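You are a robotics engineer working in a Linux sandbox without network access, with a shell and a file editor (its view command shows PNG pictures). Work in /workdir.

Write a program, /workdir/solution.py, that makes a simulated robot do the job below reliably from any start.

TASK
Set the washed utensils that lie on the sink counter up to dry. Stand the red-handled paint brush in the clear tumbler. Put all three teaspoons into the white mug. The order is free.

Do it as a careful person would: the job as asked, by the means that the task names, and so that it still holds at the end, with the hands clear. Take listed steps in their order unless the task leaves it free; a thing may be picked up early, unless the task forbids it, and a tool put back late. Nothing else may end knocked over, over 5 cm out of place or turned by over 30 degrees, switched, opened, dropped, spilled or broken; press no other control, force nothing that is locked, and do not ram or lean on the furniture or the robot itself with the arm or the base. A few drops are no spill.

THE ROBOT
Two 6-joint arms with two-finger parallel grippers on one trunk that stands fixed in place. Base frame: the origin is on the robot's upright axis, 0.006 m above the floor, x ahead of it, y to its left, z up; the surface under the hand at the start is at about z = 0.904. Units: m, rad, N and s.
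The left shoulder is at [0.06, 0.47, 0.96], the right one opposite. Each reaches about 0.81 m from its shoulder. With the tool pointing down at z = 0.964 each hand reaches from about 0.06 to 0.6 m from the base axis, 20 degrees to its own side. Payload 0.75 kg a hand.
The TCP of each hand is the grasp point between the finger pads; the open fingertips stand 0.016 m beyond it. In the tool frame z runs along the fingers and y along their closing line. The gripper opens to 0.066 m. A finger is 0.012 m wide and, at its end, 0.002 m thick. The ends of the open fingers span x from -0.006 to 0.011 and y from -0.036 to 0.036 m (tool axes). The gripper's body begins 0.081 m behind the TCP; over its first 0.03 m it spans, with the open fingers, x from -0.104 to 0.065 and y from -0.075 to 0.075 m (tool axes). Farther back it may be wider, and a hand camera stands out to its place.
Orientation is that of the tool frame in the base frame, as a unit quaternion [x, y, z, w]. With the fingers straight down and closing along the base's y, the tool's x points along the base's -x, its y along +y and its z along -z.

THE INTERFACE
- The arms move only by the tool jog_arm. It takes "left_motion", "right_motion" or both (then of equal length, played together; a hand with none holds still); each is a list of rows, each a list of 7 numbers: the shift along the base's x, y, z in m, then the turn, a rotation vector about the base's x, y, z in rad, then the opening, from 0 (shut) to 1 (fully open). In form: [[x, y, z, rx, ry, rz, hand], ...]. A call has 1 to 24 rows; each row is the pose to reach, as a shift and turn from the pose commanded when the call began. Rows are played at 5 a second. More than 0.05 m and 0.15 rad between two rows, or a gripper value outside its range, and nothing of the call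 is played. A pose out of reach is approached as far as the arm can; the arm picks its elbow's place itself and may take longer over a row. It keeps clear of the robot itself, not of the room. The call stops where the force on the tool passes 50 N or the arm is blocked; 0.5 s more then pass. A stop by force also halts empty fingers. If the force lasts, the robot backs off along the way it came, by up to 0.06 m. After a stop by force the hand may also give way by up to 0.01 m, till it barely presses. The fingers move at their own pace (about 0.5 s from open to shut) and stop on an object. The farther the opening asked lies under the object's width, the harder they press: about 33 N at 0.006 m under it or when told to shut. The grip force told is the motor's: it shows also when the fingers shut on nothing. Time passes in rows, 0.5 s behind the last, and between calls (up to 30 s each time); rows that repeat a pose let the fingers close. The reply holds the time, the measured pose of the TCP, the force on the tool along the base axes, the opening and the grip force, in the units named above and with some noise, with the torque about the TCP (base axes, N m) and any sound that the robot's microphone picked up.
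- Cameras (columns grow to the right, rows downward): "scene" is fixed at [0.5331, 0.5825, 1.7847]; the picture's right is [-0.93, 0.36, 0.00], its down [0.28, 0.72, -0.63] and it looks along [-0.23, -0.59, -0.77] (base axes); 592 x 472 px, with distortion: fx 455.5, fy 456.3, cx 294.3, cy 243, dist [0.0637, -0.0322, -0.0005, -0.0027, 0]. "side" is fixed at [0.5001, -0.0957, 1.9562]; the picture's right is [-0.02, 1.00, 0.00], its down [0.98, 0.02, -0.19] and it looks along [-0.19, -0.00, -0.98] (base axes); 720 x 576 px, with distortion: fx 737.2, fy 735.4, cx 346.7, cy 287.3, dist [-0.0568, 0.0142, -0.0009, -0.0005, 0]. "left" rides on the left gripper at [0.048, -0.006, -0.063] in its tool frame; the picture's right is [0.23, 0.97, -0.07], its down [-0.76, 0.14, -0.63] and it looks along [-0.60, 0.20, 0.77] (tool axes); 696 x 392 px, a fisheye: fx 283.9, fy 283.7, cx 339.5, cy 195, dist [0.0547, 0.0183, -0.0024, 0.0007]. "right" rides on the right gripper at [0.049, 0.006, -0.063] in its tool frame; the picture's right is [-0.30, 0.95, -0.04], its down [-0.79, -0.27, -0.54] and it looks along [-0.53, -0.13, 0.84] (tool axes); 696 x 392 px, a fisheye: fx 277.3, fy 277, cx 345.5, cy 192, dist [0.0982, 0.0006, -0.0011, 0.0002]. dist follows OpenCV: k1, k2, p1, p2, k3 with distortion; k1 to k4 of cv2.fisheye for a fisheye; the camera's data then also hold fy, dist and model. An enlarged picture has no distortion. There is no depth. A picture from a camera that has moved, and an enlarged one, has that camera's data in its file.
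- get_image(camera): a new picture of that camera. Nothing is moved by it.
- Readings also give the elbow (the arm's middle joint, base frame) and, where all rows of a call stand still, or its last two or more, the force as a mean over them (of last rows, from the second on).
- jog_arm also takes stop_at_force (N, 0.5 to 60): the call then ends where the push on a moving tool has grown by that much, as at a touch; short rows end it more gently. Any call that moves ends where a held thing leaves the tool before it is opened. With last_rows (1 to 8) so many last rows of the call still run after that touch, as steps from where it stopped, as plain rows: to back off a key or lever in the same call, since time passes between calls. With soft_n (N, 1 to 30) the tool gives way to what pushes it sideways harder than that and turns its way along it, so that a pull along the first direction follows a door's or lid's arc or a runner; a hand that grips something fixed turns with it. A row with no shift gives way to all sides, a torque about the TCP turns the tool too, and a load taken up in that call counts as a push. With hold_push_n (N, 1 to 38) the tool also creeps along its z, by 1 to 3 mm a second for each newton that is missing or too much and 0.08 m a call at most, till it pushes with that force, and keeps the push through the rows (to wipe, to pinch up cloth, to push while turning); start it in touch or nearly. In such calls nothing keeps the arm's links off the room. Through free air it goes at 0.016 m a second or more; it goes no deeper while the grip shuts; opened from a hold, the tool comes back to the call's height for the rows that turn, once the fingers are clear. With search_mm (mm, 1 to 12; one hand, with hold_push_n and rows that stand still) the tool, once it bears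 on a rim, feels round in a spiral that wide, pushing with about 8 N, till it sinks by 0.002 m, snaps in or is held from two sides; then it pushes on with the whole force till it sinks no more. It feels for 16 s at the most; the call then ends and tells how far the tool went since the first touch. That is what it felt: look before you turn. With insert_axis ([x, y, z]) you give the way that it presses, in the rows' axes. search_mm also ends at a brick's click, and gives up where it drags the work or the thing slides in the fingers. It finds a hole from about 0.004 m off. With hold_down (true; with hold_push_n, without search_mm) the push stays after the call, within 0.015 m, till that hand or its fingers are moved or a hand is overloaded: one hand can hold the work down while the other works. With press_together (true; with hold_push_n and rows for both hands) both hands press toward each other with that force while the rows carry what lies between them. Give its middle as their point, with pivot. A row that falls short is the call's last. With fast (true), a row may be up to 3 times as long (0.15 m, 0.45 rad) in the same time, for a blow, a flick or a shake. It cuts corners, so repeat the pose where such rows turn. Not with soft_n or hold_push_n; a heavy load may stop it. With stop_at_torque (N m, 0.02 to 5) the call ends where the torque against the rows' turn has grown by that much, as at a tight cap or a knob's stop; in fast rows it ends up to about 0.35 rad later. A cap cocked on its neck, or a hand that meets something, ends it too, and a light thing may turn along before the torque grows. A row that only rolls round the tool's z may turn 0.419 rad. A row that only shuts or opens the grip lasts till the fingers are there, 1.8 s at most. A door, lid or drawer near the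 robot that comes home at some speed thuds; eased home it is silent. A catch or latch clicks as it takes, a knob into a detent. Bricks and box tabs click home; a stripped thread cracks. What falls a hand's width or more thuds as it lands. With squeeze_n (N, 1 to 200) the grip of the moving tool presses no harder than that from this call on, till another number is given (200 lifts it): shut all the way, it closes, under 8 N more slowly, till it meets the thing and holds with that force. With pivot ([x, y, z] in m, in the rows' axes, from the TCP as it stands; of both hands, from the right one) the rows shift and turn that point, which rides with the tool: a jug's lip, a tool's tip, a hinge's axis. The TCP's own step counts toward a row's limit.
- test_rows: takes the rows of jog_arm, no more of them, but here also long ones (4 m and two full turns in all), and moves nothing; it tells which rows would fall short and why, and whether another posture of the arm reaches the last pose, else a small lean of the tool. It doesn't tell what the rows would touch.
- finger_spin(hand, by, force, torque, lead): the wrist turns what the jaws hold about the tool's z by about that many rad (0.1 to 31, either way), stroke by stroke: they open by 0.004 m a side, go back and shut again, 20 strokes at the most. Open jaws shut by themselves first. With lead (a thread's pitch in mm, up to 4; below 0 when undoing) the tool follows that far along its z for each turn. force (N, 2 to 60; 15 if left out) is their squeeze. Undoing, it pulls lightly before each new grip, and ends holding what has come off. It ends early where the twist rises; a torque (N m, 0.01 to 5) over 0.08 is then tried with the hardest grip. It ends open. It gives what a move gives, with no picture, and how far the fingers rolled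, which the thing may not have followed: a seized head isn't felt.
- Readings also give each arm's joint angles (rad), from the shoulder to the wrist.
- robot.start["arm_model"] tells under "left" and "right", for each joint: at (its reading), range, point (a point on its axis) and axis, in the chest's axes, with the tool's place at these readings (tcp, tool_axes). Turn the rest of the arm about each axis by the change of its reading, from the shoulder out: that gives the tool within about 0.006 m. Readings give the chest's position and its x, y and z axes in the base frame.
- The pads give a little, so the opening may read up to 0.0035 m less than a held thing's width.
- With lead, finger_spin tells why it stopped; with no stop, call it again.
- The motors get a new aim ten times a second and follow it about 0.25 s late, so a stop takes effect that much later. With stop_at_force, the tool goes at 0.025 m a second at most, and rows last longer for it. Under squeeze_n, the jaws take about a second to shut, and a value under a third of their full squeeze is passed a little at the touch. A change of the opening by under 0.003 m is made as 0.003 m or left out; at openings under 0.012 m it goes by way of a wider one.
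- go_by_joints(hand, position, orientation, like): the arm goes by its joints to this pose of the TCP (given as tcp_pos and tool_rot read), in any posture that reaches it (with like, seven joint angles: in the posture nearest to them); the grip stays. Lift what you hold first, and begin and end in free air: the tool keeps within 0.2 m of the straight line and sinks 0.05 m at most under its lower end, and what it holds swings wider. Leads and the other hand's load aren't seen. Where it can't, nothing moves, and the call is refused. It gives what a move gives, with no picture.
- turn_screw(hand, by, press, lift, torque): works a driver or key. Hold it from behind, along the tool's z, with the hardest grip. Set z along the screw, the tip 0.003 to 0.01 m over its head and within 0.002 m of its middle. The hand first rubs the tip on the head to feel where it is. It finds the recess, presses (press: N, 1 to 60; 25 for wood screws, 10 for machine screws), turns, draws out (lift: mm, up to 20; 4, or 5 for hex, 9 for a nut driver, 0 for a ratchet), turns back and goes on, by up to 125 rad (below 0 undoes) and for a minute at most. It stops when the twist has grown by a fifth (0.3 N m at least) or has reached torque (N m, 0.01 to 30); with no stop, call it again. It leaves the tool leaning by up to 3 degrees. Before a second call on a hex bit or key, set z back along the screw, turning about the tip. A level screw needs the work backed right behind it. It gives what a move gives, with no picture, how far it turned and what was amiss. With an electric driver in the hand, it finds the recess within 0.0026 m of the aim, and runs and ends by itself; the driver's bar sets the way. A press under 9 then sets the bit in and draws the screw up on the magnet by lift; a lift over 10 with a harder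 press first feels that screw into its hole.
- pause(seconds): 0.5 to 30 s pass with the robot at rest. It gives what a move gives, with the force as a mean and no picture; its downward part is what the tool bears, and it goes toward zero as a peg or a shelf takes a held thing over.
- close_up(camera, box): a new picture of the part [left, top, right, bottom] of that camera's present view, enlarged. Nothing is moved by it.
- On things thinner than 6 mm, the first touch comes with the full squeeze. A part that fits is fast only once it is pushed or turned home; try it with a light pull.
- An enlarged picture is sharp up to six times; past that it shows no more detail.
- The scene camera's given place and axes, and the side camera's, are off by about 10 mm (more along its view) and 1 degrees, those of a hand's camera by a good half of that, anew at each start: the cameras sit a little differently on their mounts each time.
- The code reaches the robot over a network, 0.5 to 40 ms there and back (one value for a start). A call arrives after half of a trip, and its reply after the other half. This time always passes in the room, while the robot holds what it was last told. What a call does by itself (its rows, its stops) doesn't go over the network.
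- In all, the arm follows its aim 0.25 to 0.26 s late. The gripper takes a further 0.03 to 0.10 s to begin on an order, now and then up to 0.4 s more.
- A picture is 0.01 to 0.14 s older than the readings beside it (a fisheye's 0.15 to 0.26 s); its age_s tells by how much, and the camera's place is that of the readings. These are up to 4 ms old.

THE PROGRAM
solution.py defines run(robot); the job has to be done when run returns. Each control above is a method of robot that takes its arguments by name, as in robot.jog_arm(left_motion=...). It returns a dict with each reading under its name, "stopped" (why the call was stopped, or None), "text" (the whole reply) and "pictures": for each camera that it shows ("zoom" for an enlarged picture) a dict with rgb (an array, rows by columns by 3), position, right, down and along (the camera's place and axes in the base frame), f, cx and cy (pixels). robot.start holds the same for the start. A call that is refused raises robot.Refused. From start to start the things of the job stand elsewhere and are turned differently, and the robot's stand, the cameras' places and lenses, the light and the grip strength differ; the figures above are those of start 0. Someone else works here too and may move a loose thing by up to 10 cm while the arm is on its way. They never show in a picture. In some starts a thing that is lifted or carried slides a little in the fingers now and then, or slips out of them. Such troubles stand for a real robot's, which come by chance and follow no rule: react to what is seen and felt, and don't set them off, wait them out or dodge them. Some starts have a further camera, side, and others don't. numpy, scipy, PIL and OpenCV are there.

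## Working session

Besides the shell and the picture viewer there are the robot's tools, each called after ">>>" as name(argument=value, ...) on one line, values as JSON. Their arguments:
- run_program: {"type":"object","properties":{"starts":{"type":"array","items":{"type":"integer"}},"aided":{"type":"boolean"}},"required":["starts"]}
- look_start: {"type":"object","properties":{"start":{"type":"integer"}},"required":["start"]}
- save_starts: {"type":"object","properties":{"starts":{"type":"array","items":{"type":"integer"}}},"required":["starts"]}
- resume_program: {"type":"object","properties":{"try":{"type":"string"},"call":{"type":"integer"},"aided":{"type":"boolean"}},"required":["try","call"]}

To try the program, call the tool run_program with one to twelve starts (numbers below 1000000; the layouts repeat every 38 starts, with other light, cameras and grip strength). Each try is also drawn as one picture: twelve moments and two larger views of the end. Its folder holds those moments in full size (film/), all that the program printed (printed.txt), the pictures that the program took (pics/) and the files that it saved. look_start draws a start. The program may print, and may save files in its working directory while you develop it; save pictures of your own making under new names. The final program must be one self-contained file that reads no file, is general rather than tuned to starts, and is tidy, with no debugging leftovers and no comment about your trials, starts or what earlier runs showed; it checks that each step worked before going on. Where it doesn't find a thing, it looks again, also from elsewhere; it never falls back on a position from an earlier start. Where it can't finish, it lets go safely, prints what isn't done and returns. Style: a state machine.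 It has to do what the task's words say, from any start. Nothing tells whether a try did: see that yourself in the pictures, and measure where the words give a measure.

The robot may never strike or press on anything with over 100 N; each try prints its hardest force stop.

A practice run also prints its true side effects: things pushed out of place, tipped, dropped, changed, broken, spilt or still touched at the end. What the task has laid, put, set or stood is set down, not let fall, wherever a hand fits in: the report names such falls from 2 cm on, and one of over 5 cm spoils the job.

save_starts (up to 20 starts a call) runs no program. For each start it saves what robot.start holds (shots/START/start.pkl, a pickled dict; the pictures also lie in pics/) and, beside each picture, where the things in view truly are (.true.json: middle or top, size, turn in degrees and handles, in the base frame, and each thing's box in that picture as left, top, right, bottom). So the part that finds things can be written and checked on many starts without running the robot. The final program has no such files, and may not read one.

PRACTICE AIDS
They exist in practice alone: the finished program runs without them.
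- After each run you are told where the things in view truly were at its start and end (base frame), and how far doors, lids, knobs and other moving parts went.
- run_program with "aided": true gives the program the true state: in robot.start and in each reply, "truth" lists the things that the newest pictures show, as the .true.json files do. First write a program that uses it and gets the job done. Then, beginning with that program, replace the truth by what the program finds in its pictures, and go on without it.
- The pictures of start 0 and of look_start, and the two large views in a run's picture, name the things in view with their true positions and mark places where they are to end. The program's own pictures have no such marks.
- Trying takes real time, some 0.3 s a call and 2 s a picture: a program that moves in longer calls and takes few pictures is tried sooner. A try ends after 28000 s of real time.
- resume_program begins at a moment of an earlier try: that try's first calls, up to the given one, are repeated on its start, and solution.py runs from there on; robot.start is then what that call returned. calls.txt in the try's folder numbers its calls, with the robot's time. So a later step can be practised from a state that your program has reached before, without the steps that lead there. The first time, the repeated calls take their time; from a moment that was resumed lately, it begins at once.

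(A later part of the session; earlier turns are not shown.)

View /tmp/a.jpg

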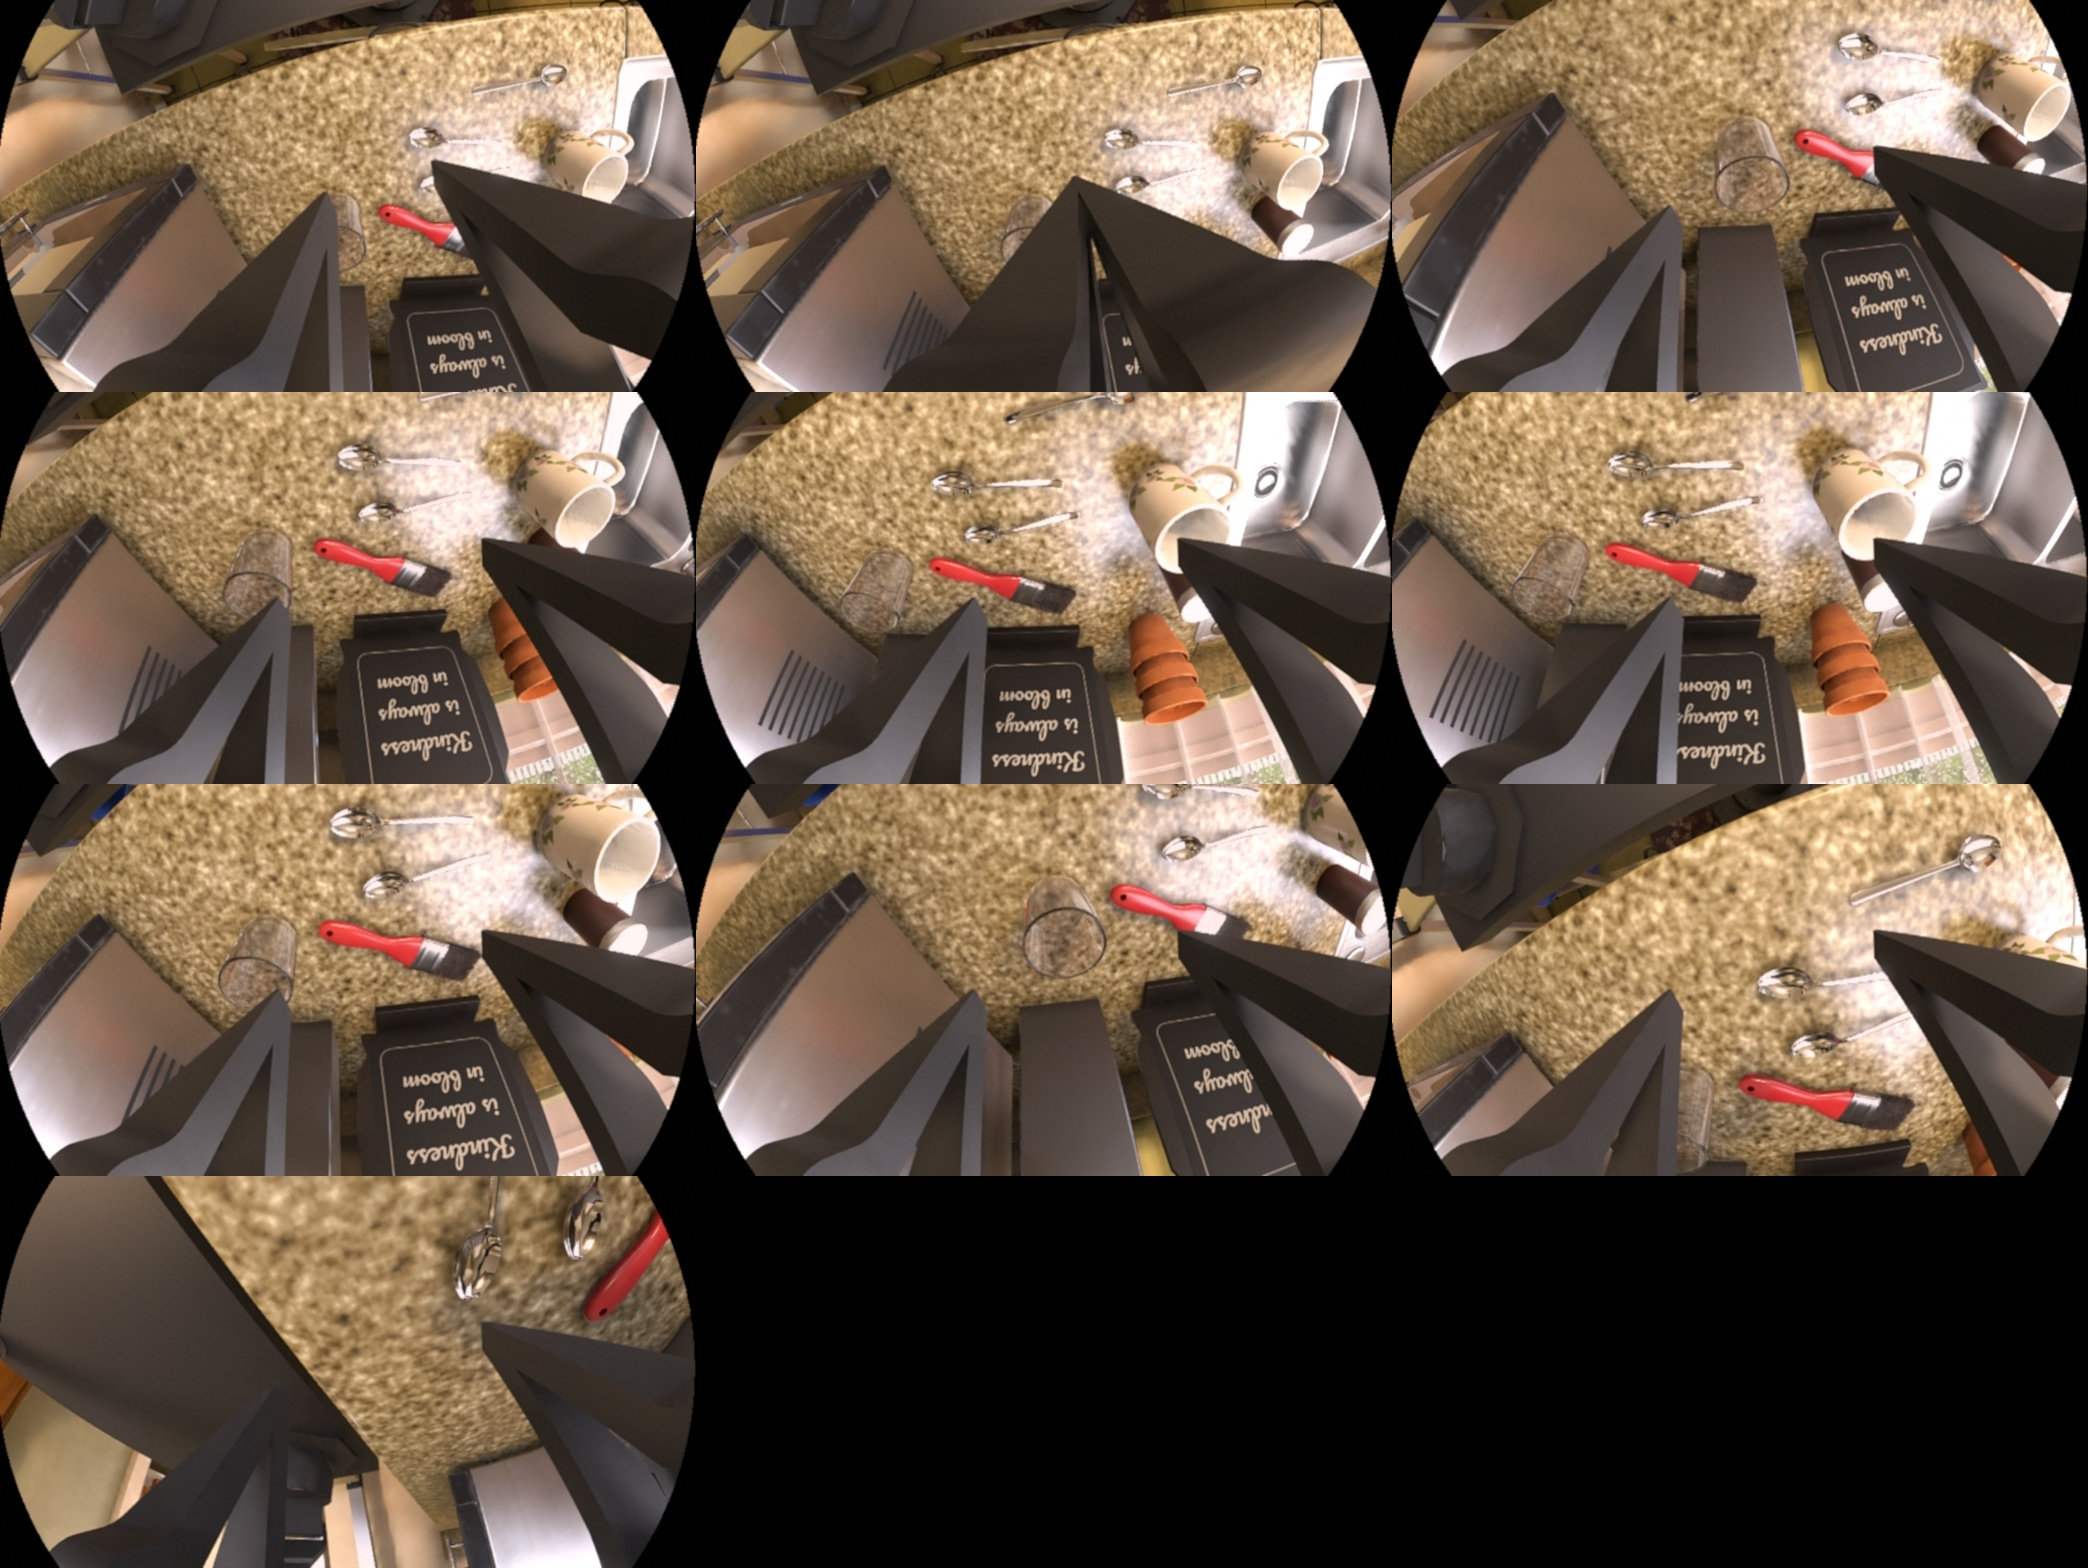

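View /tmp/b.jpg

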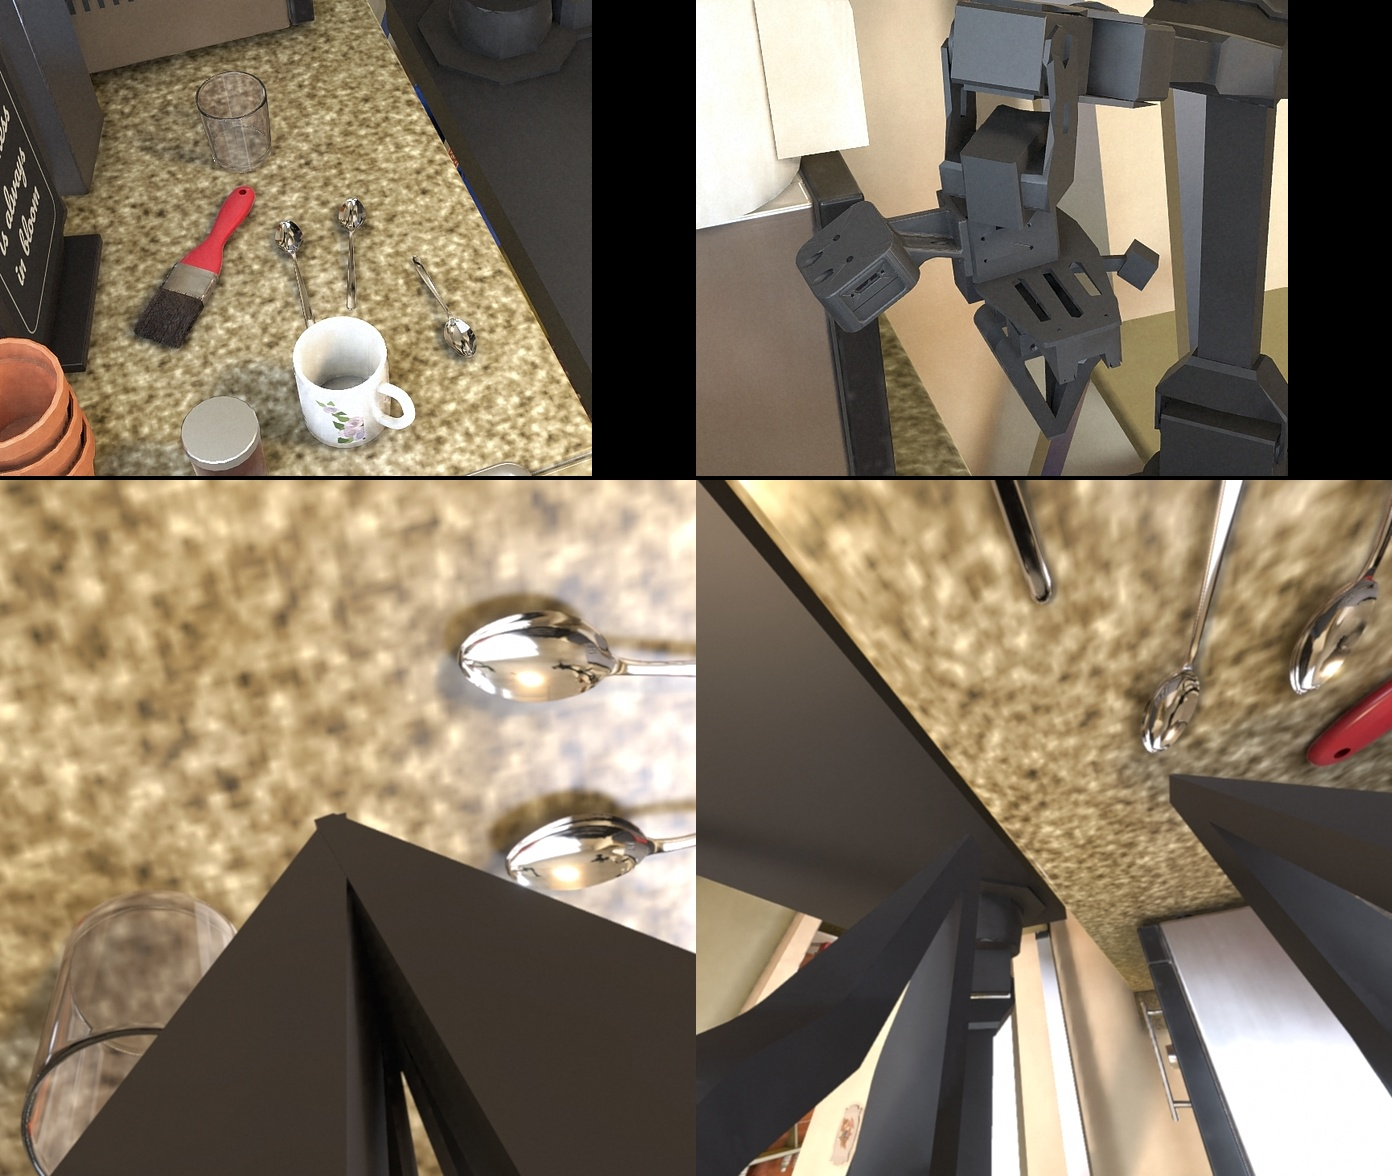

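```bash
cd /workdir && python3 - <<'E'
import pickle,cv2,numpy as np
log=pickle.load(open('runs/003_start0/log.pkl','rb'))
for i in (12,14,16):
    print(i,log[i][0]); print('\n'.join(l for l in log[i][1]['text'].split('\n') if not l.startswith(('left','chest'))))
print([k for k in log[14][1] if k not in log[12][1]])
for i in (6,24): print(log[i][1]['text'])
print(log[13][1]['truth'][0])
for s in range(0,40,3):
    d=pickle.load(open(f'shots/{s}/start.pkl','rb'))
    from scipy.spatial.transform import Rotation as Rot
    p=d['pictures']['right'];R=Rot.from_quat(d['right_tool_rot']).as_matrix()
    print(s,np.round(R.T@(p['position']-d['right_tcp_pos']),4),np.round(R.T@p['along'],2),np.round(R.T@p['right'],2),p['f'],p['rgb'].shape,d['pictures']['scene']['f'],d['pictures']['scene']['rgb'].shape,d['pictures']['side']['f'],d['pictures']['side']['rgb'].shape,d['chest position'])
E
```

```text
12 move
clock: 7.8
right_tcp_pos: [0.3189, -0.0458, 1.1467]
right_tool_rot: [0.0, 0.991, 0.0, 0.131]
right_force: [-4.6, -9.0, -4.0]
right_torque: [0.29, -0.09, 0.11]
right_opening: 0.0659
right_gripper_force: 0.1
right_joint angles: [1.117, 0.67, 0.0, 0.253, -0.272, 2.086, 0.967]
right_elbow: [0.162, -0.2609, 1.158]
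right hand out of reach, approached as far as the arm can: row 4 (row 4: the arm is stretched; short by 0.005 m and 0.0 rad)
right joints allow a turn about the tool's z of: [2.094, -4.014]
14 move
clock: 8.6
right_tcp_pos: [0.3372, -0.0434, 1.1429]
right_tool_rot: [-0.022, 0.989, 0.006, 0.149]
right_force: [-5.3, -8.8, -2.6]
right_torque: [-0.15, 0.18, -0.03]
right_opening: 0.0659
right_gripper_force: 0.1
right_joint angles: [1.094, 0.679, 0.0, 0.257, -0.286, 2.033, 0.899]
right_elbow: [0.1681, -0.2611, 1.1559]
right hand out of reach, approached as far as the arm can: row 1 (row 1: the arm is stretched; short by 0.012 m and 0.035 rad)
right joints allow a turn about the tool's z of: [2.094, -3.84]
16 move
clock: 10.4
right_tcp_pos: [0.362, -0.1559, 1.1344]
right_tool_rot: [0.064, 0.993, -0.024, 0.101]
right_force: [13.9, 19.9, 13.7]
right_mean force: [13.56, 17.98, 12.51]
right_torque: [-0.33, 0.24, -0.12]
right_opening: 0.0659
right_gripper_force: 0.0
right_joint angles: [0.892, 0.258, 0.0, 0.99, -0.195, 1.81, 0.965]
right_elbow: [0.1441, -0.3659, 1.2349]
right joints allow a turn about the tool's z of: [2.094, -4.014]
[]
4.15 times; it has an f, cx and cy of its own
0.94 times; it has an f, cx and cy of its own
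{'name': 'teaspoon', 'centre': [0.373, -0.113, 0.911], 'size': [0.14, 0.029, 0.014], 'yaw': -108.0, 'tilt': 0, 'foot_top_z': [0.904, 0.918], 'handles': [[0.379, -0.095, 0.911]]}
0 [ 0.0482  0.0058 -0.0618] [-0.53 -0.13  0.84] [-0.3   0.95 -0.04] 277.3 (392, 696, 3) 455.5 (472, 592, 3) 737.2 (576, 720, 3) [-0.0001, 0.0001, 0.9599]
3 [ 0.0458  0.0097 -0.0631] [-0.62 -0.21  0.76] [-0.27  0.96  0.05] 319.2 (392, 696, 3) 418.9 (472, 592, 3) 759.9 (576, 720, 3) [0.0, -0.0, 0.9599]
6 [ 0.0447  0.0149 -0.0619] [-0.6  -0.13  0.79] [-0.25  0.97 -0.03] 295.8 (392, 696, 3) 600.0 (472, 592, 3) 558.6 (576, 720, 3) [0.0, -0.0, 0.96]
9 [ 0.0435  0.0169 -0.0623] [-0.55 -0.15  0.82] [-0.29  0.96 -0.02] 294.6 (392, 696, 3) 586.4 (472, 592, 3) 767.5 (576, 720, 3) [0.0, -0.0001, 0.9601]
12 [ 0.0507  0.0072 -0.0616] [-0.57 -0.09  0.82] [-0.24  0.97 -0.06] 290.5 (392, 696, 3) 630.0 (472, 592, 3) 597.2 (576, 720, 3) [0.0, 0.0001, 0.9601]
15 [ 0.0493  0.007  -0.0667] [-0.56 -0.1   0.82] [-0.29  0.95 -0.09] 301.1 (392, 696, 3) 642.6 (472, 592, 3) 752.4 (576, 720, 3) [-0.0001, -0.0002, 0.96]
18 [ 0.0493  0.0155 -0.0619] [-0.58 -0.16  0.8 ] [-0.31  0.95 -0.04] 302.3 (392, 696, 3) 640.1 (472, 592, 3) 635.6 (576, 720, 3) [-0.0001, -0.0, 0.96]
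21 [ 0.0525  0.0193 -0.0665] [-0.55 -0.2   0.81] [-0.3   0.95  0.03] 283.9 (392, 696, 3) 554.8 (472, 592, 3) 682.7 (576, 720, 3) [0.0001, -0.0002, 0.9599]
24 [ 0.0527  0.0164 -0.0662] [-0.56 -0.16  0.81] [-0.23  0.97  0.03] 318.7 (392, 696, 3) 649.1 (472, 592, 3) 659.4 (576, 720, 3) [-0.0001, -0.0, 0.9599]
27 [ 0.0476  0.011  -0.0614] [-0.64 -0.1   0.76] [-0.25  0.96 -0.08] 291.1 (392, 696, 3) 662.1 (472, 592, 3) 767.5 (576, 720, 3) [-0.0, -0.0, 0.9601]
30 [ 0.044   0.0107 -0.0614] [-0.65 -0.12  0.75] [-0.16  0.99  0.02] 290.6 (392, 696, 3) 630.0 (472, 592, 3) 622.6 (576, 720, 3) [-0.0002, 0.0002, 0.9599]
33 [ 0.0491  0.0094 -0.0632] [-0.63 -0.19  0.75] [-0.28  0.96  0.01] 308.8 (392, 696, 3) 662.1 (472, 592, 3) 750.8 (576, 720, 3) [-0.0001, 0.0002, 0.96]
36 [ 0.0563  0.01   -0.0653] [-0.55 -0.11  0.83] [-0.25  0.97 -0.04] 315.5 (392, 696, 3) 649.1 (472, 592, 3) 783.0 (576, 720, 3) [0.0001, 0.0001, 0.9598]
39 [ 0.0558  0.0104 -0.0671] [-0.54 -0.21  0.82] [-0.31  0.95  0.04] 296.4 (392, 696, 3) 505.5 (472, 592, 3) 535.9 (576, 720, 3) [0.0001, -0.0001, 0.9599]
```

```bash
mkdir -p /workdir/dev && cd /workdir/dev && cat > base0.py <<'E'
import cv2
import numpy as np
from scipy import ndimage, optimize
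from scipy.spatial.transform import Rotation

UP = np.array([0.0, 0.0, 1.0])

def frame(position, axes):
    position, axes = np.asarray(position, float), np.asarray(axes, float)
    pose = np.zeros(np.broadcast_shapes(position.shape[:-1], axes.shape[:-2]) + (4, 4))
    pose[..., :3, :3], pose[..., :3, 3], pose[..., 3, 3] = axes, position, 1.0
    return pose

def turn(axis, angle):
    angle = np.asarray(angle, float)
    k = "xyz".index(axis)
    i, j = (k + 1) % 3, (k + 2) % 3
    axes = np.zeros(angle.shape + (3, 3))
    axes[..., k, k] = 1.0
    axes[..., i, i] = axes[..., j, j] = np.cos(angle)
    axes[..., j, i], axes[..., i, j] = np.sin(angle), -np.sin(angle)
    return axes

def step(six):
    six = np.asarray(six, float)
    return frame(six[..., :3], Rotation.from_rotvec(six[..., 3:]).as_matrix())

def unstep(pose):
    return np.concatenate([pose[..., :3, 3], Rotation.from_matrix(pose[..., :3, :3]).as_rotvec()], -1)

def place(pose, points):
    return np.asarray(points) @ np.swapaxes(pose[..., :3, :3], -1, -2) + (pose[..., None, :3, 3] if np.ndim(points) > 1 else pose[..., :3, 3])

def unit(v):
    return v / np.linalg.norm(v, axis=-1, keepdims=True)

class Arm:
    def __init__(self, start, side):
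        model = start["arm_model"][side]
        points = np.array(model["point"])
        upper, fore = points[3] - points[1], points[5] - points[3]
        self.shoulder = np.array(start["chest position"]) + points[1]
        self.upper, self.fore = np.linalg.norm(upper), np.linalg.norm(fore)
        self.hand = np.linalg.norm(np.array(model["tcp"]) - points[5])
        limits = np.array(model["range"])
        self.low = np.array([-2.5, -1.2, 0.3, limits[4, 0] + 0.5, 0.25, limits[6, 0] + 0.15])
        self.high = np.array([2.5, 1.35, 2.6, limits[4, 1] - 0.5, limits[5, 1] - 0.08, limits[6, 1] - 0.15])

    def links(self, q):
        heading = turn("z", q[..., 0])
        elbow = self.shoulder + self.upper * (heading @ turn("y", q[..., 1]))[..., 2]
        forearm = heading @ turn("y", q[..., 1] + q[..., 2])
        wrist = elbow + self.fore * forearm[..., 2]
        axes = forearm @ turn("z", q[..., 3]) @ turn("y", q[..., 4]) @ turn("z", q[..., 5])
        return elbow, wrist, frame(wrist + self.hand * axes[..., 2], axes)

    def tool(self, q):
        return self.links(q)[2]

    def joints(self, tool):
        wrist = tool[..., :3, 3] - self.hand * tool[..., :3, 2] - self.shoulder
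        span = np.linalg.norm(wrist, axis=-1)
        heading = np.arctan2(wrist[..., 1], wrist[..., 0])
        bend = np.arccos(np.clip((span**2 - self.upper**2 - self.fore**2) / (2 * self.upper * self.fore), -1, 1))
        lean = np.arccos(wrist[..., 2] / span) - np.arctan2(self.fore * np.sin(bend), self.upper + self.fore * np.cos(bend))
        rest = np.swapaxes(turn("z", heading) @ turn("y", lean + bend), -1, -2) @ tool[..., :3, :3]
        return np.stack([heading, lean, bend, np.arctan2(rest[..., 1, 2], rest[..., 0, 2]),
                         np.arccos(np.clip(rest[..., 2, 2], -1, 1)), np.arctan2(rest[..., 2, 1], -rest[..., 2, 0])], -1)

    def slack(self, q):
        return np.minimum(q - self.low, self.high - q).min(-1)
E
cat > collect1.py <<'E'
import pickle, time
def run(robot):
    s=robot.start; log=[('start',s)]
    th=s['truth']
    pts=np.array([t['centre'] for t in th if any(n in t['name'] for n in ['spoon','mug','brush','tumbler'])])
    z0=[t for t in th if 'brush' in t['name']][0]['foot_top_z'][0]
    c=pts.mean(0); side='left' if c[1]>0.2 else 'right'
    arm=Arm(s,side)
    def read(r): return frame(r[side+'_tcp_pos'],Rotation.from_quat(r[side+'_tool_rot']).as_matrix())
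    st={'cmd':read(s),'r':s}
    print(arm.joints(st['cmd']),s[side+'_joint angles'])
    def move(T,g=1.0):
        q0,q1=arm.joints(st['cmd']),arm.joints(T)
        n=int(np.abs(q1-q0).sum()/0.1+np.linalg.norm(T[:3,3]-st['cmd'][:3,3])/0.08)+1
        P=list(arm.tool(np.linspace(q0,q1,n+1)[1:]))+[T]*2
        while P:
            part,P=P[:24],P[24:]
            C=st['cmd']
            rows=[[*map(float,p[:3,3]-C[:3,3]),*map(float,Rotation.from_matrix(p[:3,:3]@C[:3,:3].T).as_rotvec()),g] for p in part]
            r=robot.jog_arm(**{side+'_motion':rows}); st['cmd']=part[-1]; st['r']=r
            if r['stopped'] or 'reach' in r['text']: print(r['text'])
        print('err',np.round(unstep(np.linalg.inv(T)@read(r))*[1e3,1e3,1e3,57,57,57],1))
    hp=s['pictures'][side]
    def shot(tag,half=0.8,low=0.2):
        box=[int(hp['cx']-half*hp['f']),0,int(hp['cx']+half*hp['f']),int(hp['cy']+low*hp['f'])]
        r=robot.close_up(camera=side,box=box); p=r['pictures']['zoom']
        log.append((tag,dict(pic=p,cam=side,read={k:v for k,v in st['r'].items() if k.startswith(side)},truth=r.get('truth'))))
        print(tag,p['f'],p['cx'],p['cy'])
    for cam in ('scene','side'):
        if cam not in s['pictures']: continue
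        p=s['pictures'][cam]; R=np.array([p['right'],p['down'],p['along']]); H,W=p['rgb'].shape[:2]
        a=np.linspace(0,6.28,16)
        X=(np.c_[c[0]+0.36*np.cos(a),c[1]+0.36*np.sin(a),a*0+0.93]-p['position'])@R.T
        uv=X[:,:2]/X[:,2:]*p['f']+[p['cx'],p['cy']]
        lo=np.clip(uv.min(0),0,[W,H]); hi=np.clip(uv.max(0),0,[W,H]); mid=(lo+hi)/2
        for b in ([lo[0],lo[1],mid[0],mid[1]],[mid[0],lo[1],hi[0],mid[1]],[lo[0],mid[1],mid[0],hi[1]],[mid[0],mid[1],hi[0],hi[1]],[*lo,*hi]):
            r=robot.close_up(camera=cam,box=[int(v) for v in b]); log.append((cam,dict(pic=r['pictures']['zoom'],cam=cam)))
    shot('look')
    cont=np.array([t['centre'] for t in th if any(n in t['name'] for n in ['mug','tumbler'])])
    yaw=0.0 if side=='right' else 0.75
    fw=np.array([np.cos(yaw),np.sin(yaw),0]); lf=np.array([-fw[1],fw[0],0])
    def lookpose(target,yaw,h,mint=0):
        for tilt in np.radians(np.arange(mint,60,5)):
            rad=unit((target-arm.shoulder)*[1,1,0])
            R=Rotation.from_rotvec(np.cross(-UP,rad)*tilt).as_matrix()@turn('z',yaw)@turn('y',np.pi)
            gaze=R@unit(np.array([-0.15,0,1]))
            cam=target-gaze*h/-gaze[2]
            T=frame(cam-R@[0.049,0,-0.063],R)
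            if arm.slack(arm.joints(T))>0: return T
    c[2]=z0
    for a,b in [(-0.09,-0.12),(-0.09,0),(-0.09,0.14),(0.0,0.16),(0.0,0.0),(0,-0.13),(0.11,-0.12),(0.11,0),(0.11,0.13)]:
        T=lookpose(c+a*fw+b*lf,yaw,0.24,20 if a>0.05 else 0)
        if T is None: print('no pose');continue
        move(T); shot('look')
    T=lookpose(c-0.05*fw,yaw,0.24)
    for g in (1.0,0.6,0.3,0.0):
        move(T,g); shot('finger',0.75,0.62)
    rng=np.random.default_rng(0); n=0
    while n<10:
        p=c+fw*rng.uniform(-0.12,0.0)+lf*rng.uniform(-0.08,0.1)+UP*rng.uniform(0.14,0.18)
        az=rng.uniform(-np.pi,np.pi); tilt=rng.uniform(0,0.9)
        R=Rotation.from_rotvec(np.array([np.cos(az),np.sin(az),0])*tilt).as_matrix()@turn('z',rng.uniform(-np.pi,np.pi))@turn('y',np.pi)
        T=frame(p,R); q=arm.joints(T)
        gaze=R@unit(np.array([-0.15,0,1])); hit=p+gaze*(z0-p[2])/gaze[2]
        if arm.slack(q)<0.05 or R[:,2]@fw<-0.2 or np.linalg.norm(hit-c)>0.2: continue
        path=arm.tool(np.linspace(arm.joints(st['cmd']),q,20))
        if path[:,2,3].min()<z0+0.13: continue
        move(T); shot('tilt'); n+=1
    pickle.dump(log,open('log.pkl','wb'))
E
cat base0.py collect1.py > ../solution.py
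```

```text
(no output)
```

>>> run_program(starts=[0,1,3,5], aided=true)

```text
start 0: the program ran to its end; ended at 121 s after 67 calls; force stops 0; side effects: none; picture: runs/004_start0/film.png
truly, at the start (base frame, m): teaspoon middle [0.373, -0.113, 0.911], turned -108.0 degrees; transfer-wrapped mug middle [0.421, 0.075, 0.951], turned 128.0 degrees; teaspoon middle [0.432, -0.105, 0.911], turned -95.0 degrees; teaspoon middle [0.31, -0.02, 0.911], turned 93.0 degrees; paint brush middle [0.518, -0.153, 0.912], turned 51.0 degrees; tumbler middle [0.443, -0.298, 0.947], turned 165.0 degrees; paper towel roll middle [0.388, -0.546, 1.344], turned -180.0 degrees; tall steel canister lid middle [0.644, -0.364, 1.18], turned 163.0 degrees; tap spout middle [0.678, 0.653, 1.176], turned to 0.0 degrees (shut 0.0, open 60.0); tall steel canister middle [0.644, -0.364, 1.047], turned 163.0 degrees; chalkboard sign middle [0.666, -0.154, 1.067], turned -105.0 degrees
truly, at the end (base frame, m): teaspoon middle [0.373, -0.113, 0.911], turned -108.0 degrees; transfer-wrapped mug middle [0.421, 0.075, 0.951], turned 128.0 degrees; teaspoon middle [0.432, -0.105, 0.911], turned -95.0 degrees; teaspoon middle [0.31, -0.02, 0.911], turned 93.0 degrees; paint brush middle [0.518, -0.153, 0.912], turned 51.0 degrees; tumbler middle [0.443, -0.298, 0.947], turned 165.0 degrees; jar of cloves middle [0.545, 0.093, 0.95], turned -150.0 degrees; chalkboard sign middle [0.666, -0.154, 1.067], turned -105.0 degrees; terracotta pot middle [0.694, 0.052, 1.029], turned -179.0 degrees; terracotta pot middle [0.694, 0.052, 0.988], turned -179.0 degrees; tall steel canister middle [0.644, -0.364, 1.047], turned 163.0 degrees; terracotta pot middle [0.694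, 0.052, 0.948], turned -179.0 degrees; tall steel canister lid middle [0.644, -0.364, 1.18], turned 163.0 degrees; tap spout middle [0.678, 0.653, 1.176], turned to 0.0 degrees (shut 0.0, open 60.0)
truly, parts that move: tap spout turns from 0 (shut) to 60 (open) degrees: 0 at the start, 0 to 0 on the way, 0 at the end; spoon drawer slides from 0 (shut) to 351 (open) mm: 0 at the start, 0 to 0 on the way, 0 at the end; microwave door turns from 0 (shut) to 100 (open) degrees: 0 at the start, 0 to 0 on the way, 0 at the end
[8.53472403e-01 1.75546593e-01 9.68167338e-01 8.37450451e-04
 2.00916673e+00 8.51823592e-01] [0.853, -0.021, 0.0, 1.166, 0.002, 2.007, 0.852]
look 315.7 349.0 461.1
err [ 3.1 -2.  -4.7 -0.5 -0.3  0. ]
look 315.7 349.0 461.1
err [ 1.5 -3.2  0.8 -0.2  0.  -0.1]
look 315.7 349.0 461.1
err [ 1.2 -3.5  1.1  0.4  0.1 -0.2]
look 315.7 349.0 461.1
err [ 2.3 -1.5  2.8 -0.3 -0.1 -0.1]
look 315.7 349.0 461.1
err [-0.8  1.5 19.6  0.9  1.2 -0.1]
look 315.7 349.0 461.1
err [-1.   0.3 13.1  0.5  1.4  0.1]
look 315.7 349.0 461.1
err [ 1.9 -0.9 14.5  0.5  1.7  0.1]
look 315.7 349.0 461.1
err [ 2.6 -3.3  0.8 -0.3 -0.2 -0.1]
look 315.7 349.0 461.1
err [ 1.6 -4.7  1.2  0.2  0.  -0.3]
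look 315.7 349.0 461.1
err [ 1.  -2.4  0.5 -0.2 -0.2 -0.3]
finger 346.1 349.0 370.0
err [ 0.7 -1.8  1.   0.  -0.3  0.2]
finger 346.1 349.0 370.0
err [ 1.  -1.2  1.  -0.2 -0.1  0.1]
finger 346.1 349.0 370.0
err [ 1.1 -1.3  0.9 -0.1 -0.1  0.1]
finger 346.1 349.0 370.0
err [-2.   9.  11.  -0.6  1.6 -1.1]
tilt 315.7 349.0 461.1
err [-0.3 -9.2 18.   1.4 -1.9 -0.7]
tilt 315.7 349.0 461.1
err [ 2.   0.6  1.6 -0.8  0.2  0.1]
tilt 315.7 349.0 461.1
err [-10.9  -7.8  13.1  -2.   -2.3  -1.6]
tilt 315.7 349.0 461.1
err [ 3.4 -0.4 13.9 -2.3 -2.6  0.6]
tilt 315.7 349.0 461.1
err [ 2.2 -3.4 12.1 -1.4  1.6  0.5]
tilt 315.7 349.0 461.1
err [-2.1  5.4 -0.1 -1.7 -1.1  0.3]
tilt 315.7 349.0 461.1
err [ 2.2  3.7  0.4 -1.6  0.1 -0.1]
tilt 315.7 349.0 461.1
err [ 1.4  3.7  1.5 -1.8 -0.8  0.8]
tilt 315.7 349.0 461.1
err [-1.8  4.9 14.4  0.4 -2.5  0.4]
tilt 315.7 349.0 461.1

start 1: the program ran to its end; ended at 134 s after 69 calls; force stops 0; side effects: none; picture: runs/004_start1/film.png
truly, at the start (base frame, m): teaspoon middle [0.514, -0.042, 0.922], turned -75.0 degrees; transfer-wrapped mug middle [0.573, 0.099, 0.962], turned 26.0 degrees; teaspoon middle [0.587, -0.114, 0.922], turned -82.0 degrees; teaspoon middle [0.693, -0.098, 0.922], turned 94.0 degrees; paint brush middle [0.476, -0.157, 0.924], turned 103.0 degrees; tumbler middle [0.61, -0.297, 0.96], turned -165.0 degrees
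truly, at the end (base frame, m): teaspoon middle [0.514, -0.042, 0.922], turned -75.0 degrees; transfer-wrapped mug middle [0.573, 0.099, 0.962], turned 26.0 degrees; teaspoon middle [0.587, -0.114, 0.922], turned -82.0 degrees; teaspoon middle [0.693, -0.098, 0.922], turned 94.0 degrees; paint brush middle [0.476, -0.157, 0.924], turned 103.0 degrees; tumbler middle [0.61, -0.297, 0.96], turned -165.0 degrees; jar of cloves middle [0.761, 0.045, 0.966], turned -121.0 degrees; tall steel canister middle [0.755, -0.31, 1.056], turned -124.0 degrees; chalkboard sign middle [0.856, -0.097, 1.086], turned -111.0 degrees; tall steel canister lid middle [0.755, -0.31, 1.187], turned -124.0 degrees; spoon drawer middle [0.519, -0.151, 0.76], slid to 0.067 (shut 0.0, open 0.351); terracotta pot middle [0.87, 0.128, 1.045], turned 147.0 degrees; terracotta pot middle [0.87, 0.128, 1.003], turned 147.0 degrees; terracotta pot middle [0.87, 0.128, 0.961], turned 147.0 degrees
truly, parts that move: spoon drawer slides from 0 (shut) to 351 (open) mm: 67 at the start, 67 to 67 on the way, 67 at the end; microwave door turns from 0 (shut) to 100 (open) degrees: 0 at the start, 0 to 0 on the way, 0 at the end
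[ 8.57375856e-01  2.98168233e-01  7.71510956e-01 -8.00960947e-04
  2.08188881e+00  8.56987566e-01] [0.857, 0.103, 0.0, 0.967, 0.0, 2.082, 0.857]
look 298.2 348.8 455.3
err [ 1.5 -2.   0.   0.   0.5  0.1]
look 298.2 348.8 455.3
err [-0.  -1.8  5.7  0.3  0.6  0. ]
look 298.2 348.8 455.3
err [ 1.2 -3.2  0.1  0.2  0.1  0.2]
look 298.2 348.8 455.3
err [ 9.1 -6.5 21.1  1.5  1.4  0.2]
look 298.2 348.8 455.3
err [ 4.1 -3.3 19.   0.8  1.6  0.4]
look 298.2 348.8 455.3
err [ 2.9 -0.3  1.1 -0.5  0.2  0.1]
look 298.2 348.8 455.3
err [ 5.9 -1.7 19.3  0.4  2.2 -0.2]
look 298.2 348.8 455.3
err [ 6.7 -5.  13.4  0.5  1.3  0.1]
look 298.2 348.8 455.3
err [ 2.9 -5.   1.3  0.3  0.5  0. ]
look 298.2 348.8 455.3
err [ 2.8 -1.4 18.4  0.7  1.1  0.3]
finger 329.4 348.7 361.0
err [ 2.4 -1.8 18.3  0.8  1.   0.2]
finger 329.4 348.7 361.0
err [ 2.9 -1.7 18.2  0.7  1.1  0.3]
finger 329.4 348.7 361.0
err [ 2.8 -2.4 18.2  0.9  1.1  0.2]
finger 329.4 348.7 361.0
err [-3.6  1.3  0.5 -0.7 -1.4 -0.1]
tilt 298.2 348.8 455.3
err [11.5  2.6 21.2 -0.   2.2 -0.7]
tilt 298.2 348.8 455.3
err [16.1 -3.8 20.  -1.   2.4  0.9]
tilt 298.2 348.8 455.3
err [-4.9 -2.8  1.3  0.1 -1.4 -0.3]
tilt 298.2 348.8 455.3
err [ 9.8  5.  19.6 -1.5  2.   0.2]
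tilt 298.2 348.8 455.3
err [-3.3  2.9  1.1 -1.5 -1.4  0. ]
tilt 298.2 348.8 455.3
err [ 2.3  0.3  8.6 -2.2  0.3 -0. ]
tilt 298.2 348.8 455.3
err [  0.4 -11.3  13.6   1.6  -2.   -1. ]
tilt 298.2 348.8 455.3
err [-2.5  2.1  0.5 -0.8 -1.2 -0.4]
tilt 298.2 348.8 455.3
err [-1.8 -6.1  0.9  0.4 -1.3 -0.3]
tilt 298.2 348.8 455.3

start 3: the program ran to its end; ended at 128 s after 69 calls; force stops 0; side effects: none; picture: runs/004_start3/film.png
truly, at the start (base frame, m): teaspoon middle [0.447, 0.647, 0.908], turned -58.0 degrees; transfer-wrapped mug middle [0.638, 0.493, 0.948], turned -7.0 degrees; teaspoon middle [0.449, 0.741, 0.908], turned 115.0 degrees; teaspoon middle [0.537, 0.705, 0.908], turned -39.0 degrees; paint brush middle [0.42, 0.538, 0.91], turned -44.0 degrees; tumbler middle [0.312, 0.722, 0.946], turned 27.0 degrees
truly, at the end (base frame, m): teaspoon middle [0.447, 0.647, 0.908], turned -58.0 degrees; transfer-wrapped mug middle [0.638, 0.493, 0.948], turned -7.0 degrees; teaspoon middle [0.449, 0.741, 0.908], turned 115.0 degrees; teaspoon middle [0.537, 0.705, 0.908], turned -39.0 degrees; paint brush middle [0.42, 0.538, 0.91], turned -44.0 degrees; tumbler middle [0.229, 0.696, 0.946], turned 27.0 degrees; jar of cloves middle [0.496, 0.832, 0.949], turned 170.0 degrees; spoon drawer middle [0.513, 0.626, 0.746], slid to 0.0 (shut 0.0, open 0.351); tall steel canister middle [0.79, 0.658, 1.043], turned -115.0 degrees; tall steel canister lid middle [0.79, 0.658, 1.174], turned -115.0 degrees; chalkboard sign middle [0.733, 0.882, 1.064], turned -36.0 degrees; terracotta pot middle [0.579, 1.016, 1.033], turned -85.0 degrees; terracotta pot middle [0.579, 1.016, 0.99], turned -85.0 degrees; terracotta pot middle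 [0.579, 1.016, 0.947], turned -85.0 degrees
truly, parts that move: spoon drawer slides from 0 (shut) to 351 (open) mm: 0 at the start, 0 to 0 on the way, 0 at the end
[-0.62993361  0.03959212  1.04441958  0.00333199  2.06713971 -0.62836087] [0.63, -0.157, 0.0, 1.243, -0.002, 2.066, 0.627]
look 316.0 348.7 454.7
err [ 2.9  2.9  1.8 -0.2  0.2  0.3]
look 316.0 348.7 454.7
err [-2.6 -1.  10.2 -0.5  1.2 -0.1]
look 316.0 348.7 454.7
err [-5.   0.5  5.3  0.3  0.8 -0.1]
look 316.0 348.7 454.7
err [ 1.6  1.3  2.2  0.4  0.  -0.1]
look 316.0 348.7 454.7
err [0.1 2.9 3.  0.3 0.1 0. ]
look 316.0 348.7 454.7
err [ 2.   3.5  1.  -0.1  0.4  0.1]
look 316.0 348.7 454.7
err [ 2.7  1.1 21.6 -0.8  1.8  0.2]
look 316.0 348.7 454.7
err [ 1.5  0.  16.2 -0.   1.7  0.3]
look 316.0 348.7 454.7
err [-0.9  2.2 16.2  0.7  1.7  0.2]
look 316.0 348.7 454.7
err [0.4 3.  2.5 0.1 0.1 0. ]
finger 347.7 348.8 361.1
err [ 1.7  3.3  2.6 -0.   0.4  0. ]
finger 347.7 348.8 361.1
err [ 1.3  3.1  2.6 -0.   0.4  0. ]
finger 347.7 348.8 361.1
err [ 1.4  2.9  2.6 -0.   0.4  0. ]
finger 347.7 348.8 361.1
err [-2.7  5.6  5.8 -0.5  0.8 -0.9]
tilt 316.0 348.7 454.7
err [ 0.6 -2.5  6.9  2.5 -0.9 -0.1]
tilt 316.0 348.7 454.7
err [ 0.2 -3.9  2.5  0.3 -1.8  0.2]
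tilt 316.0 348.7 454.7
err [ 1.3  3.3  2.5  0.1 -0.  -0.2]
tilt 316.0 348.7 454.7
err [-4.  -4.2  4.3 -1.  -1.4 -0.4]
tilt 316.0 348.7 454.7
err [-0.4  3.4  4.1 -0.7 -0.3  0.1]
tilt 316.0 348.7 454.7
err [-4.3 -2.2  7.3 -1.2  0.1 -0.2]
tilt 316.0 348.7 454.7
err [-0.5  0.1  2.7 -0.4 -1.3  0.4]
tilt 316.0 348.7 454.7
err [ 0.3 -1.4  8.7  2.1 -1.   0.1]
tilt 316.0 348.7 454.7
err [ 5.6  1.4 10.9  0.5  1.6  0.5]
tilt 316.0 348.7 454.7

start 5: the program ran to its end; ended at 120 s after 68 calls; force stops 0; side effects: none; picture: runs/004_start5/film.png
truly, at the start (base frame, m): teaspoon middle [0.406, -0.132, 0.916], turned -90.0 degrees; transfer-wrapped mug middle [0.419, 0.033, 0.956], turned 78.0 degrees; teaspoon middle [0.475, -0.144, 0.916], turned -76.0 degrees; teaspoon middle [0.34, -0.2, 0.916], turned -118.0 degrees; paint brush middle [0.555, -0.125, 0.917], turned -83.0 degrees; tumbler middle [0.519, -0.285, 0.952], turned -96.0 degrees; paper towel roll middle [0.432, -0.569, 1.343], turned -179.0 degrees; tall steel canister lid middle [0.629, -0.393, 1.175], turned 166.0 degrees; tall steel canister middle [0.629, -0.393, 1.047], turned 166.0 degrees; microwave door middle [0.367, -0.689, 1.06], turned to 0.0 degrees (shut 0.0, open 100.0); tap spout middle [0.707, 0.634, 1.181], turned to 0.0 degrees (shut 0.0, open 60.0)
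truly, at the end (base frame, m): teaspoon middle [0.406, -0.132, 0.916], turned -90.0 degrees; transfer-wrapped mug middle [0.419, 0.033, 0.956], turned 78.0 degrees; teaspoon middle [0.475, -0.144, 0.916], turned -76.0 degrees; teaspoon middle [0.34, -0.2, 0.916], turned -118.0 degrees; paint brush middle [0.555, -0.125, 0.917], turned -83.0 degrees; tumbler middle [0.519, -0.285, 0.952], turned -96.0 degrees; jar of cloves middle [0.617, 0.006, 0.956], turned -162.0 degrees; spoon drawer middle [0.461, -0.168, 0.754], slid to 0.0 (shut 0.0, open 0.351); tall steel canister middle [0.629, -0.393, 1.047], turned 166.0 degrees; tall steel canister lid middle [0.629, -0.393, 1.175], turned 166.0 degrees; chalkboard sign middle [0.786, -0.174, 1.076], turned -106.0 degrees; tap spout middle [0.707, 0.634, 1.181], turned to 0.0 degrees (shut 0.0, open 60.0)
truly, parts that move: microwave door turns from 0 (shut) to 100 (open) degrees: 0 at the start, 0 to 0 on the way, 0 at the end; tap spout turns from 0 (shut) to 60 (open) degrees: 0 at the start, 0 to 0 on the way, 0 at the end; spoon drawer slides from 0 (shut) to 351 (open) mm: 0 at the start, 0 to 0 on the way, 0 at the end
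[6.32564266e-01 5.89544612e-02 1.08182713e+00 3.54582801e-04
 2.00801495e+00 6.32713247e-01] [0.634, -0.136, 0.0, 1.278, 0.0, 2.007, 0.632]
look 310.3 348.7 455.3
err [ 2.7 -0.4 -3.  -0.2 -0.3  0. ]
look 310.3 348.7 455.3
err [ 1.6 -1.3  1.1 -0.  -0.1 -0.1]
look 310.3 348.7 455.3
err [ 2.7 -4.   2.3  0.6  0.  -0. ]
look 310.3 348.7 455.3
err [ 3.  -1.2  5.3  0.6  0.2 -0.1]
look 310.3 348.7 455.3
err [-0.3  2.  19.3  1.1  1.4  0. ]
look 310.3 348.7 455.3
err [-0.7  2.3 14.8  0.7  1.4 -0.1]
look 310.3 348.7 455.3
err [ 2.8 -1.2 15.7  0.6  1.6 -0.2]
look 310.3 348.7 455.3
err [ 1.  -3.6  2.2 -0.  -0.1 -0. ]
look 310.3 348.7 455.3
err [ 4.1 -5.1 14.8  1.1  0.9  0.1]
look 310.3 348.7 455.3
err [ 0.8 -1.9  1.4 -0.  -0.1 -0.3]
finger 340.8 348.8 361.9
err [ 0.  -0.9  3.6  0.2  0.   0.1]
finger 340.8 348.8 361.9
err [ 0.  -0.9  3.6  0.3  0.   0.1]
finger 340.8 348.8 361.9
err [ 0.4 -0.5  3.6  0.2  0.1  0.1]
finger 340.8 348.8 361.9
err [-2.3  8.1 11.4 -0.4  1.5 -0.9]
tilt 310.3 348.7 455.3
err [ 0.6 -9.2 19.2  2.  -2.1 -0.7]
tilt 310.3 348.7 455.3
err [ 1.1  1.1  1.6 -0.3 -0.1 -0.1]
tilt 310.3 348.7 455.3
err [-9.7 -5.9 11.6 -1.7 -2.6 -0.9]
tilt 310.3 348.7 455.3
err [-2.7  1.1  2.2 -0.9 -1.3  0.1]
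tilt 310.3 348.7 455.3
err [ 1.2 -4.2 12.9 -1.3  1.5  0.5]
tilt 310.3 348.7 455.3
err [-2.3  5.5  0.3 -1.6 -1.4  0.5]
tilt 310.3 348.7 455.3
err [ 2.2  2.5  2.2 -1.1 -0.  -0.1]
tilt 310.3 348.7 455.3
err [ 1.3  3.4  2.2 -1.  -0.9  0.8]
tilt 310.3 348.7 455.3
err [-0.4  3.6 13.7  1.1 -2.1  0.3]
tilt 310.3 348.7 455.3
```

```bash
cd /workdir/dev && cat > an1.py <<'E'
import pickle,sys
from base0 import *
np.set_printoptions(precision=3,suppress=True,linewidth=200)
log=pickle.load(open('../runs/004_start3/log.pkl','rb'))
for tag,d in log[11:]:
    t=[x['centre'] for x in d['truth'] if x['name']=='tumbler']
    print(tag,d['read']['left_tcp_pos'],t)
    if t and t[0][0]<0.3: break
print([ (tag,d['pic']['f'],d['pic']['rgb'].shape) for tag,d in log[1:11]])
log=pickle.load(open('../runs/004_start5/log.pkl','rb'))
ims=[cv2.resize(d['pic']['rgb'][...,::-1],(400,400),interpolation=cv2.INTER_AREA) for tag,d in log[11:]][:15]
cv2.imwrite('/tmp/a.jpg',np.vstack([np.hstack(ims[i:i+5]) for i in range(0,15,5)]))
E
python3 an1.py
```

```text
look [0.2828, 0.3083, 1.2061] [[0.312, 0.722, 0.946]]
look [0.4885, 0.5009, 1.0762] [[0.312, 0.722, 0.946]]
look [0.4134, 0.5896, 1.0678] [[0.312, 0.722, 0.946]]
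look [0.3187, 0.6947, 1.0727] [[0.312, 0.722, 0.946]]
look [0.3655, 0.7668, 1.0758] [[0.312, 0.722, 0.946]]
look [0.4746, 0.6519, 1.075] [[0.312, 0.722, 0.946]]
look [0.5455, 0.5532, 1.0805] [[0.312, 0.722, 0.946]]
look [0.5722, 0.6162, 1.0754] [[0.312, 0.722, 0.946]]
look [0.4943, 0.6913, 1.0822] [[0.312, 0.722, 0.946]]
look [0.4144, 0.7763, 1.0836] [[0.312, 0.722, 0.946]]
finger [0.4377, 0.6177, 1.0755] [[0.312, 0.722, 0.946]]
finger [0.4366, 0.6171, 1.0754] [[0.312, 0.722, 0.946]]
finger [0.437, 0.6172, 1.0754] [[0.312, 0.722, 0.946]]
finger [0.4371, 0.617, 1.0754] [[0.312, 0.722, 0.946]]
tilt [0.4085, 0.5833, 1.034] [[0.312, 0.722, 0.946]]
tilt [0.3678, 0.6593, 1.0712] [[0.312, 0.722, 0.946]]
tilt [0.3401, 0.6208, 1.0697] [[0.312, 0.722, 0.946]]
tilt [0.4413, 0.5608, 1.0428] [[0.312, 0.722, 0.946]]
tilt [0.336, 0.6441, 1.0491] [[0.312, 0.722, 0.946]]
tilt [0.4574, 0.6404, 1.0675] [[0.312, 0.722, 0.946]]
tilt [0.3826, 0.6346, 1.0617] [[0.312, 0.722, 0.946]]
tilt [0.3902, 0.689, 1.0492] [[0.229, 0.696, 0.946]]
[('scene', 1947.8, (476, 592, 3)), ('scene', 1872.4, (476, 592, 3)), ('scene', 1933.4, (476, 592, 3)), ('scene', 1873.5, (476, 592, 3)), ('scene', 955.2, (476, 592, 3)), ('side', 2264.9, (579, 720, 3)), ('side', 2266.9, (579, 720, 3)), ('side', 2274.8, (579, 720, 3)), ('side', 2276.7, (579, 720, 3)), ('side', 1135.1, (579, 720, 3))]
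```

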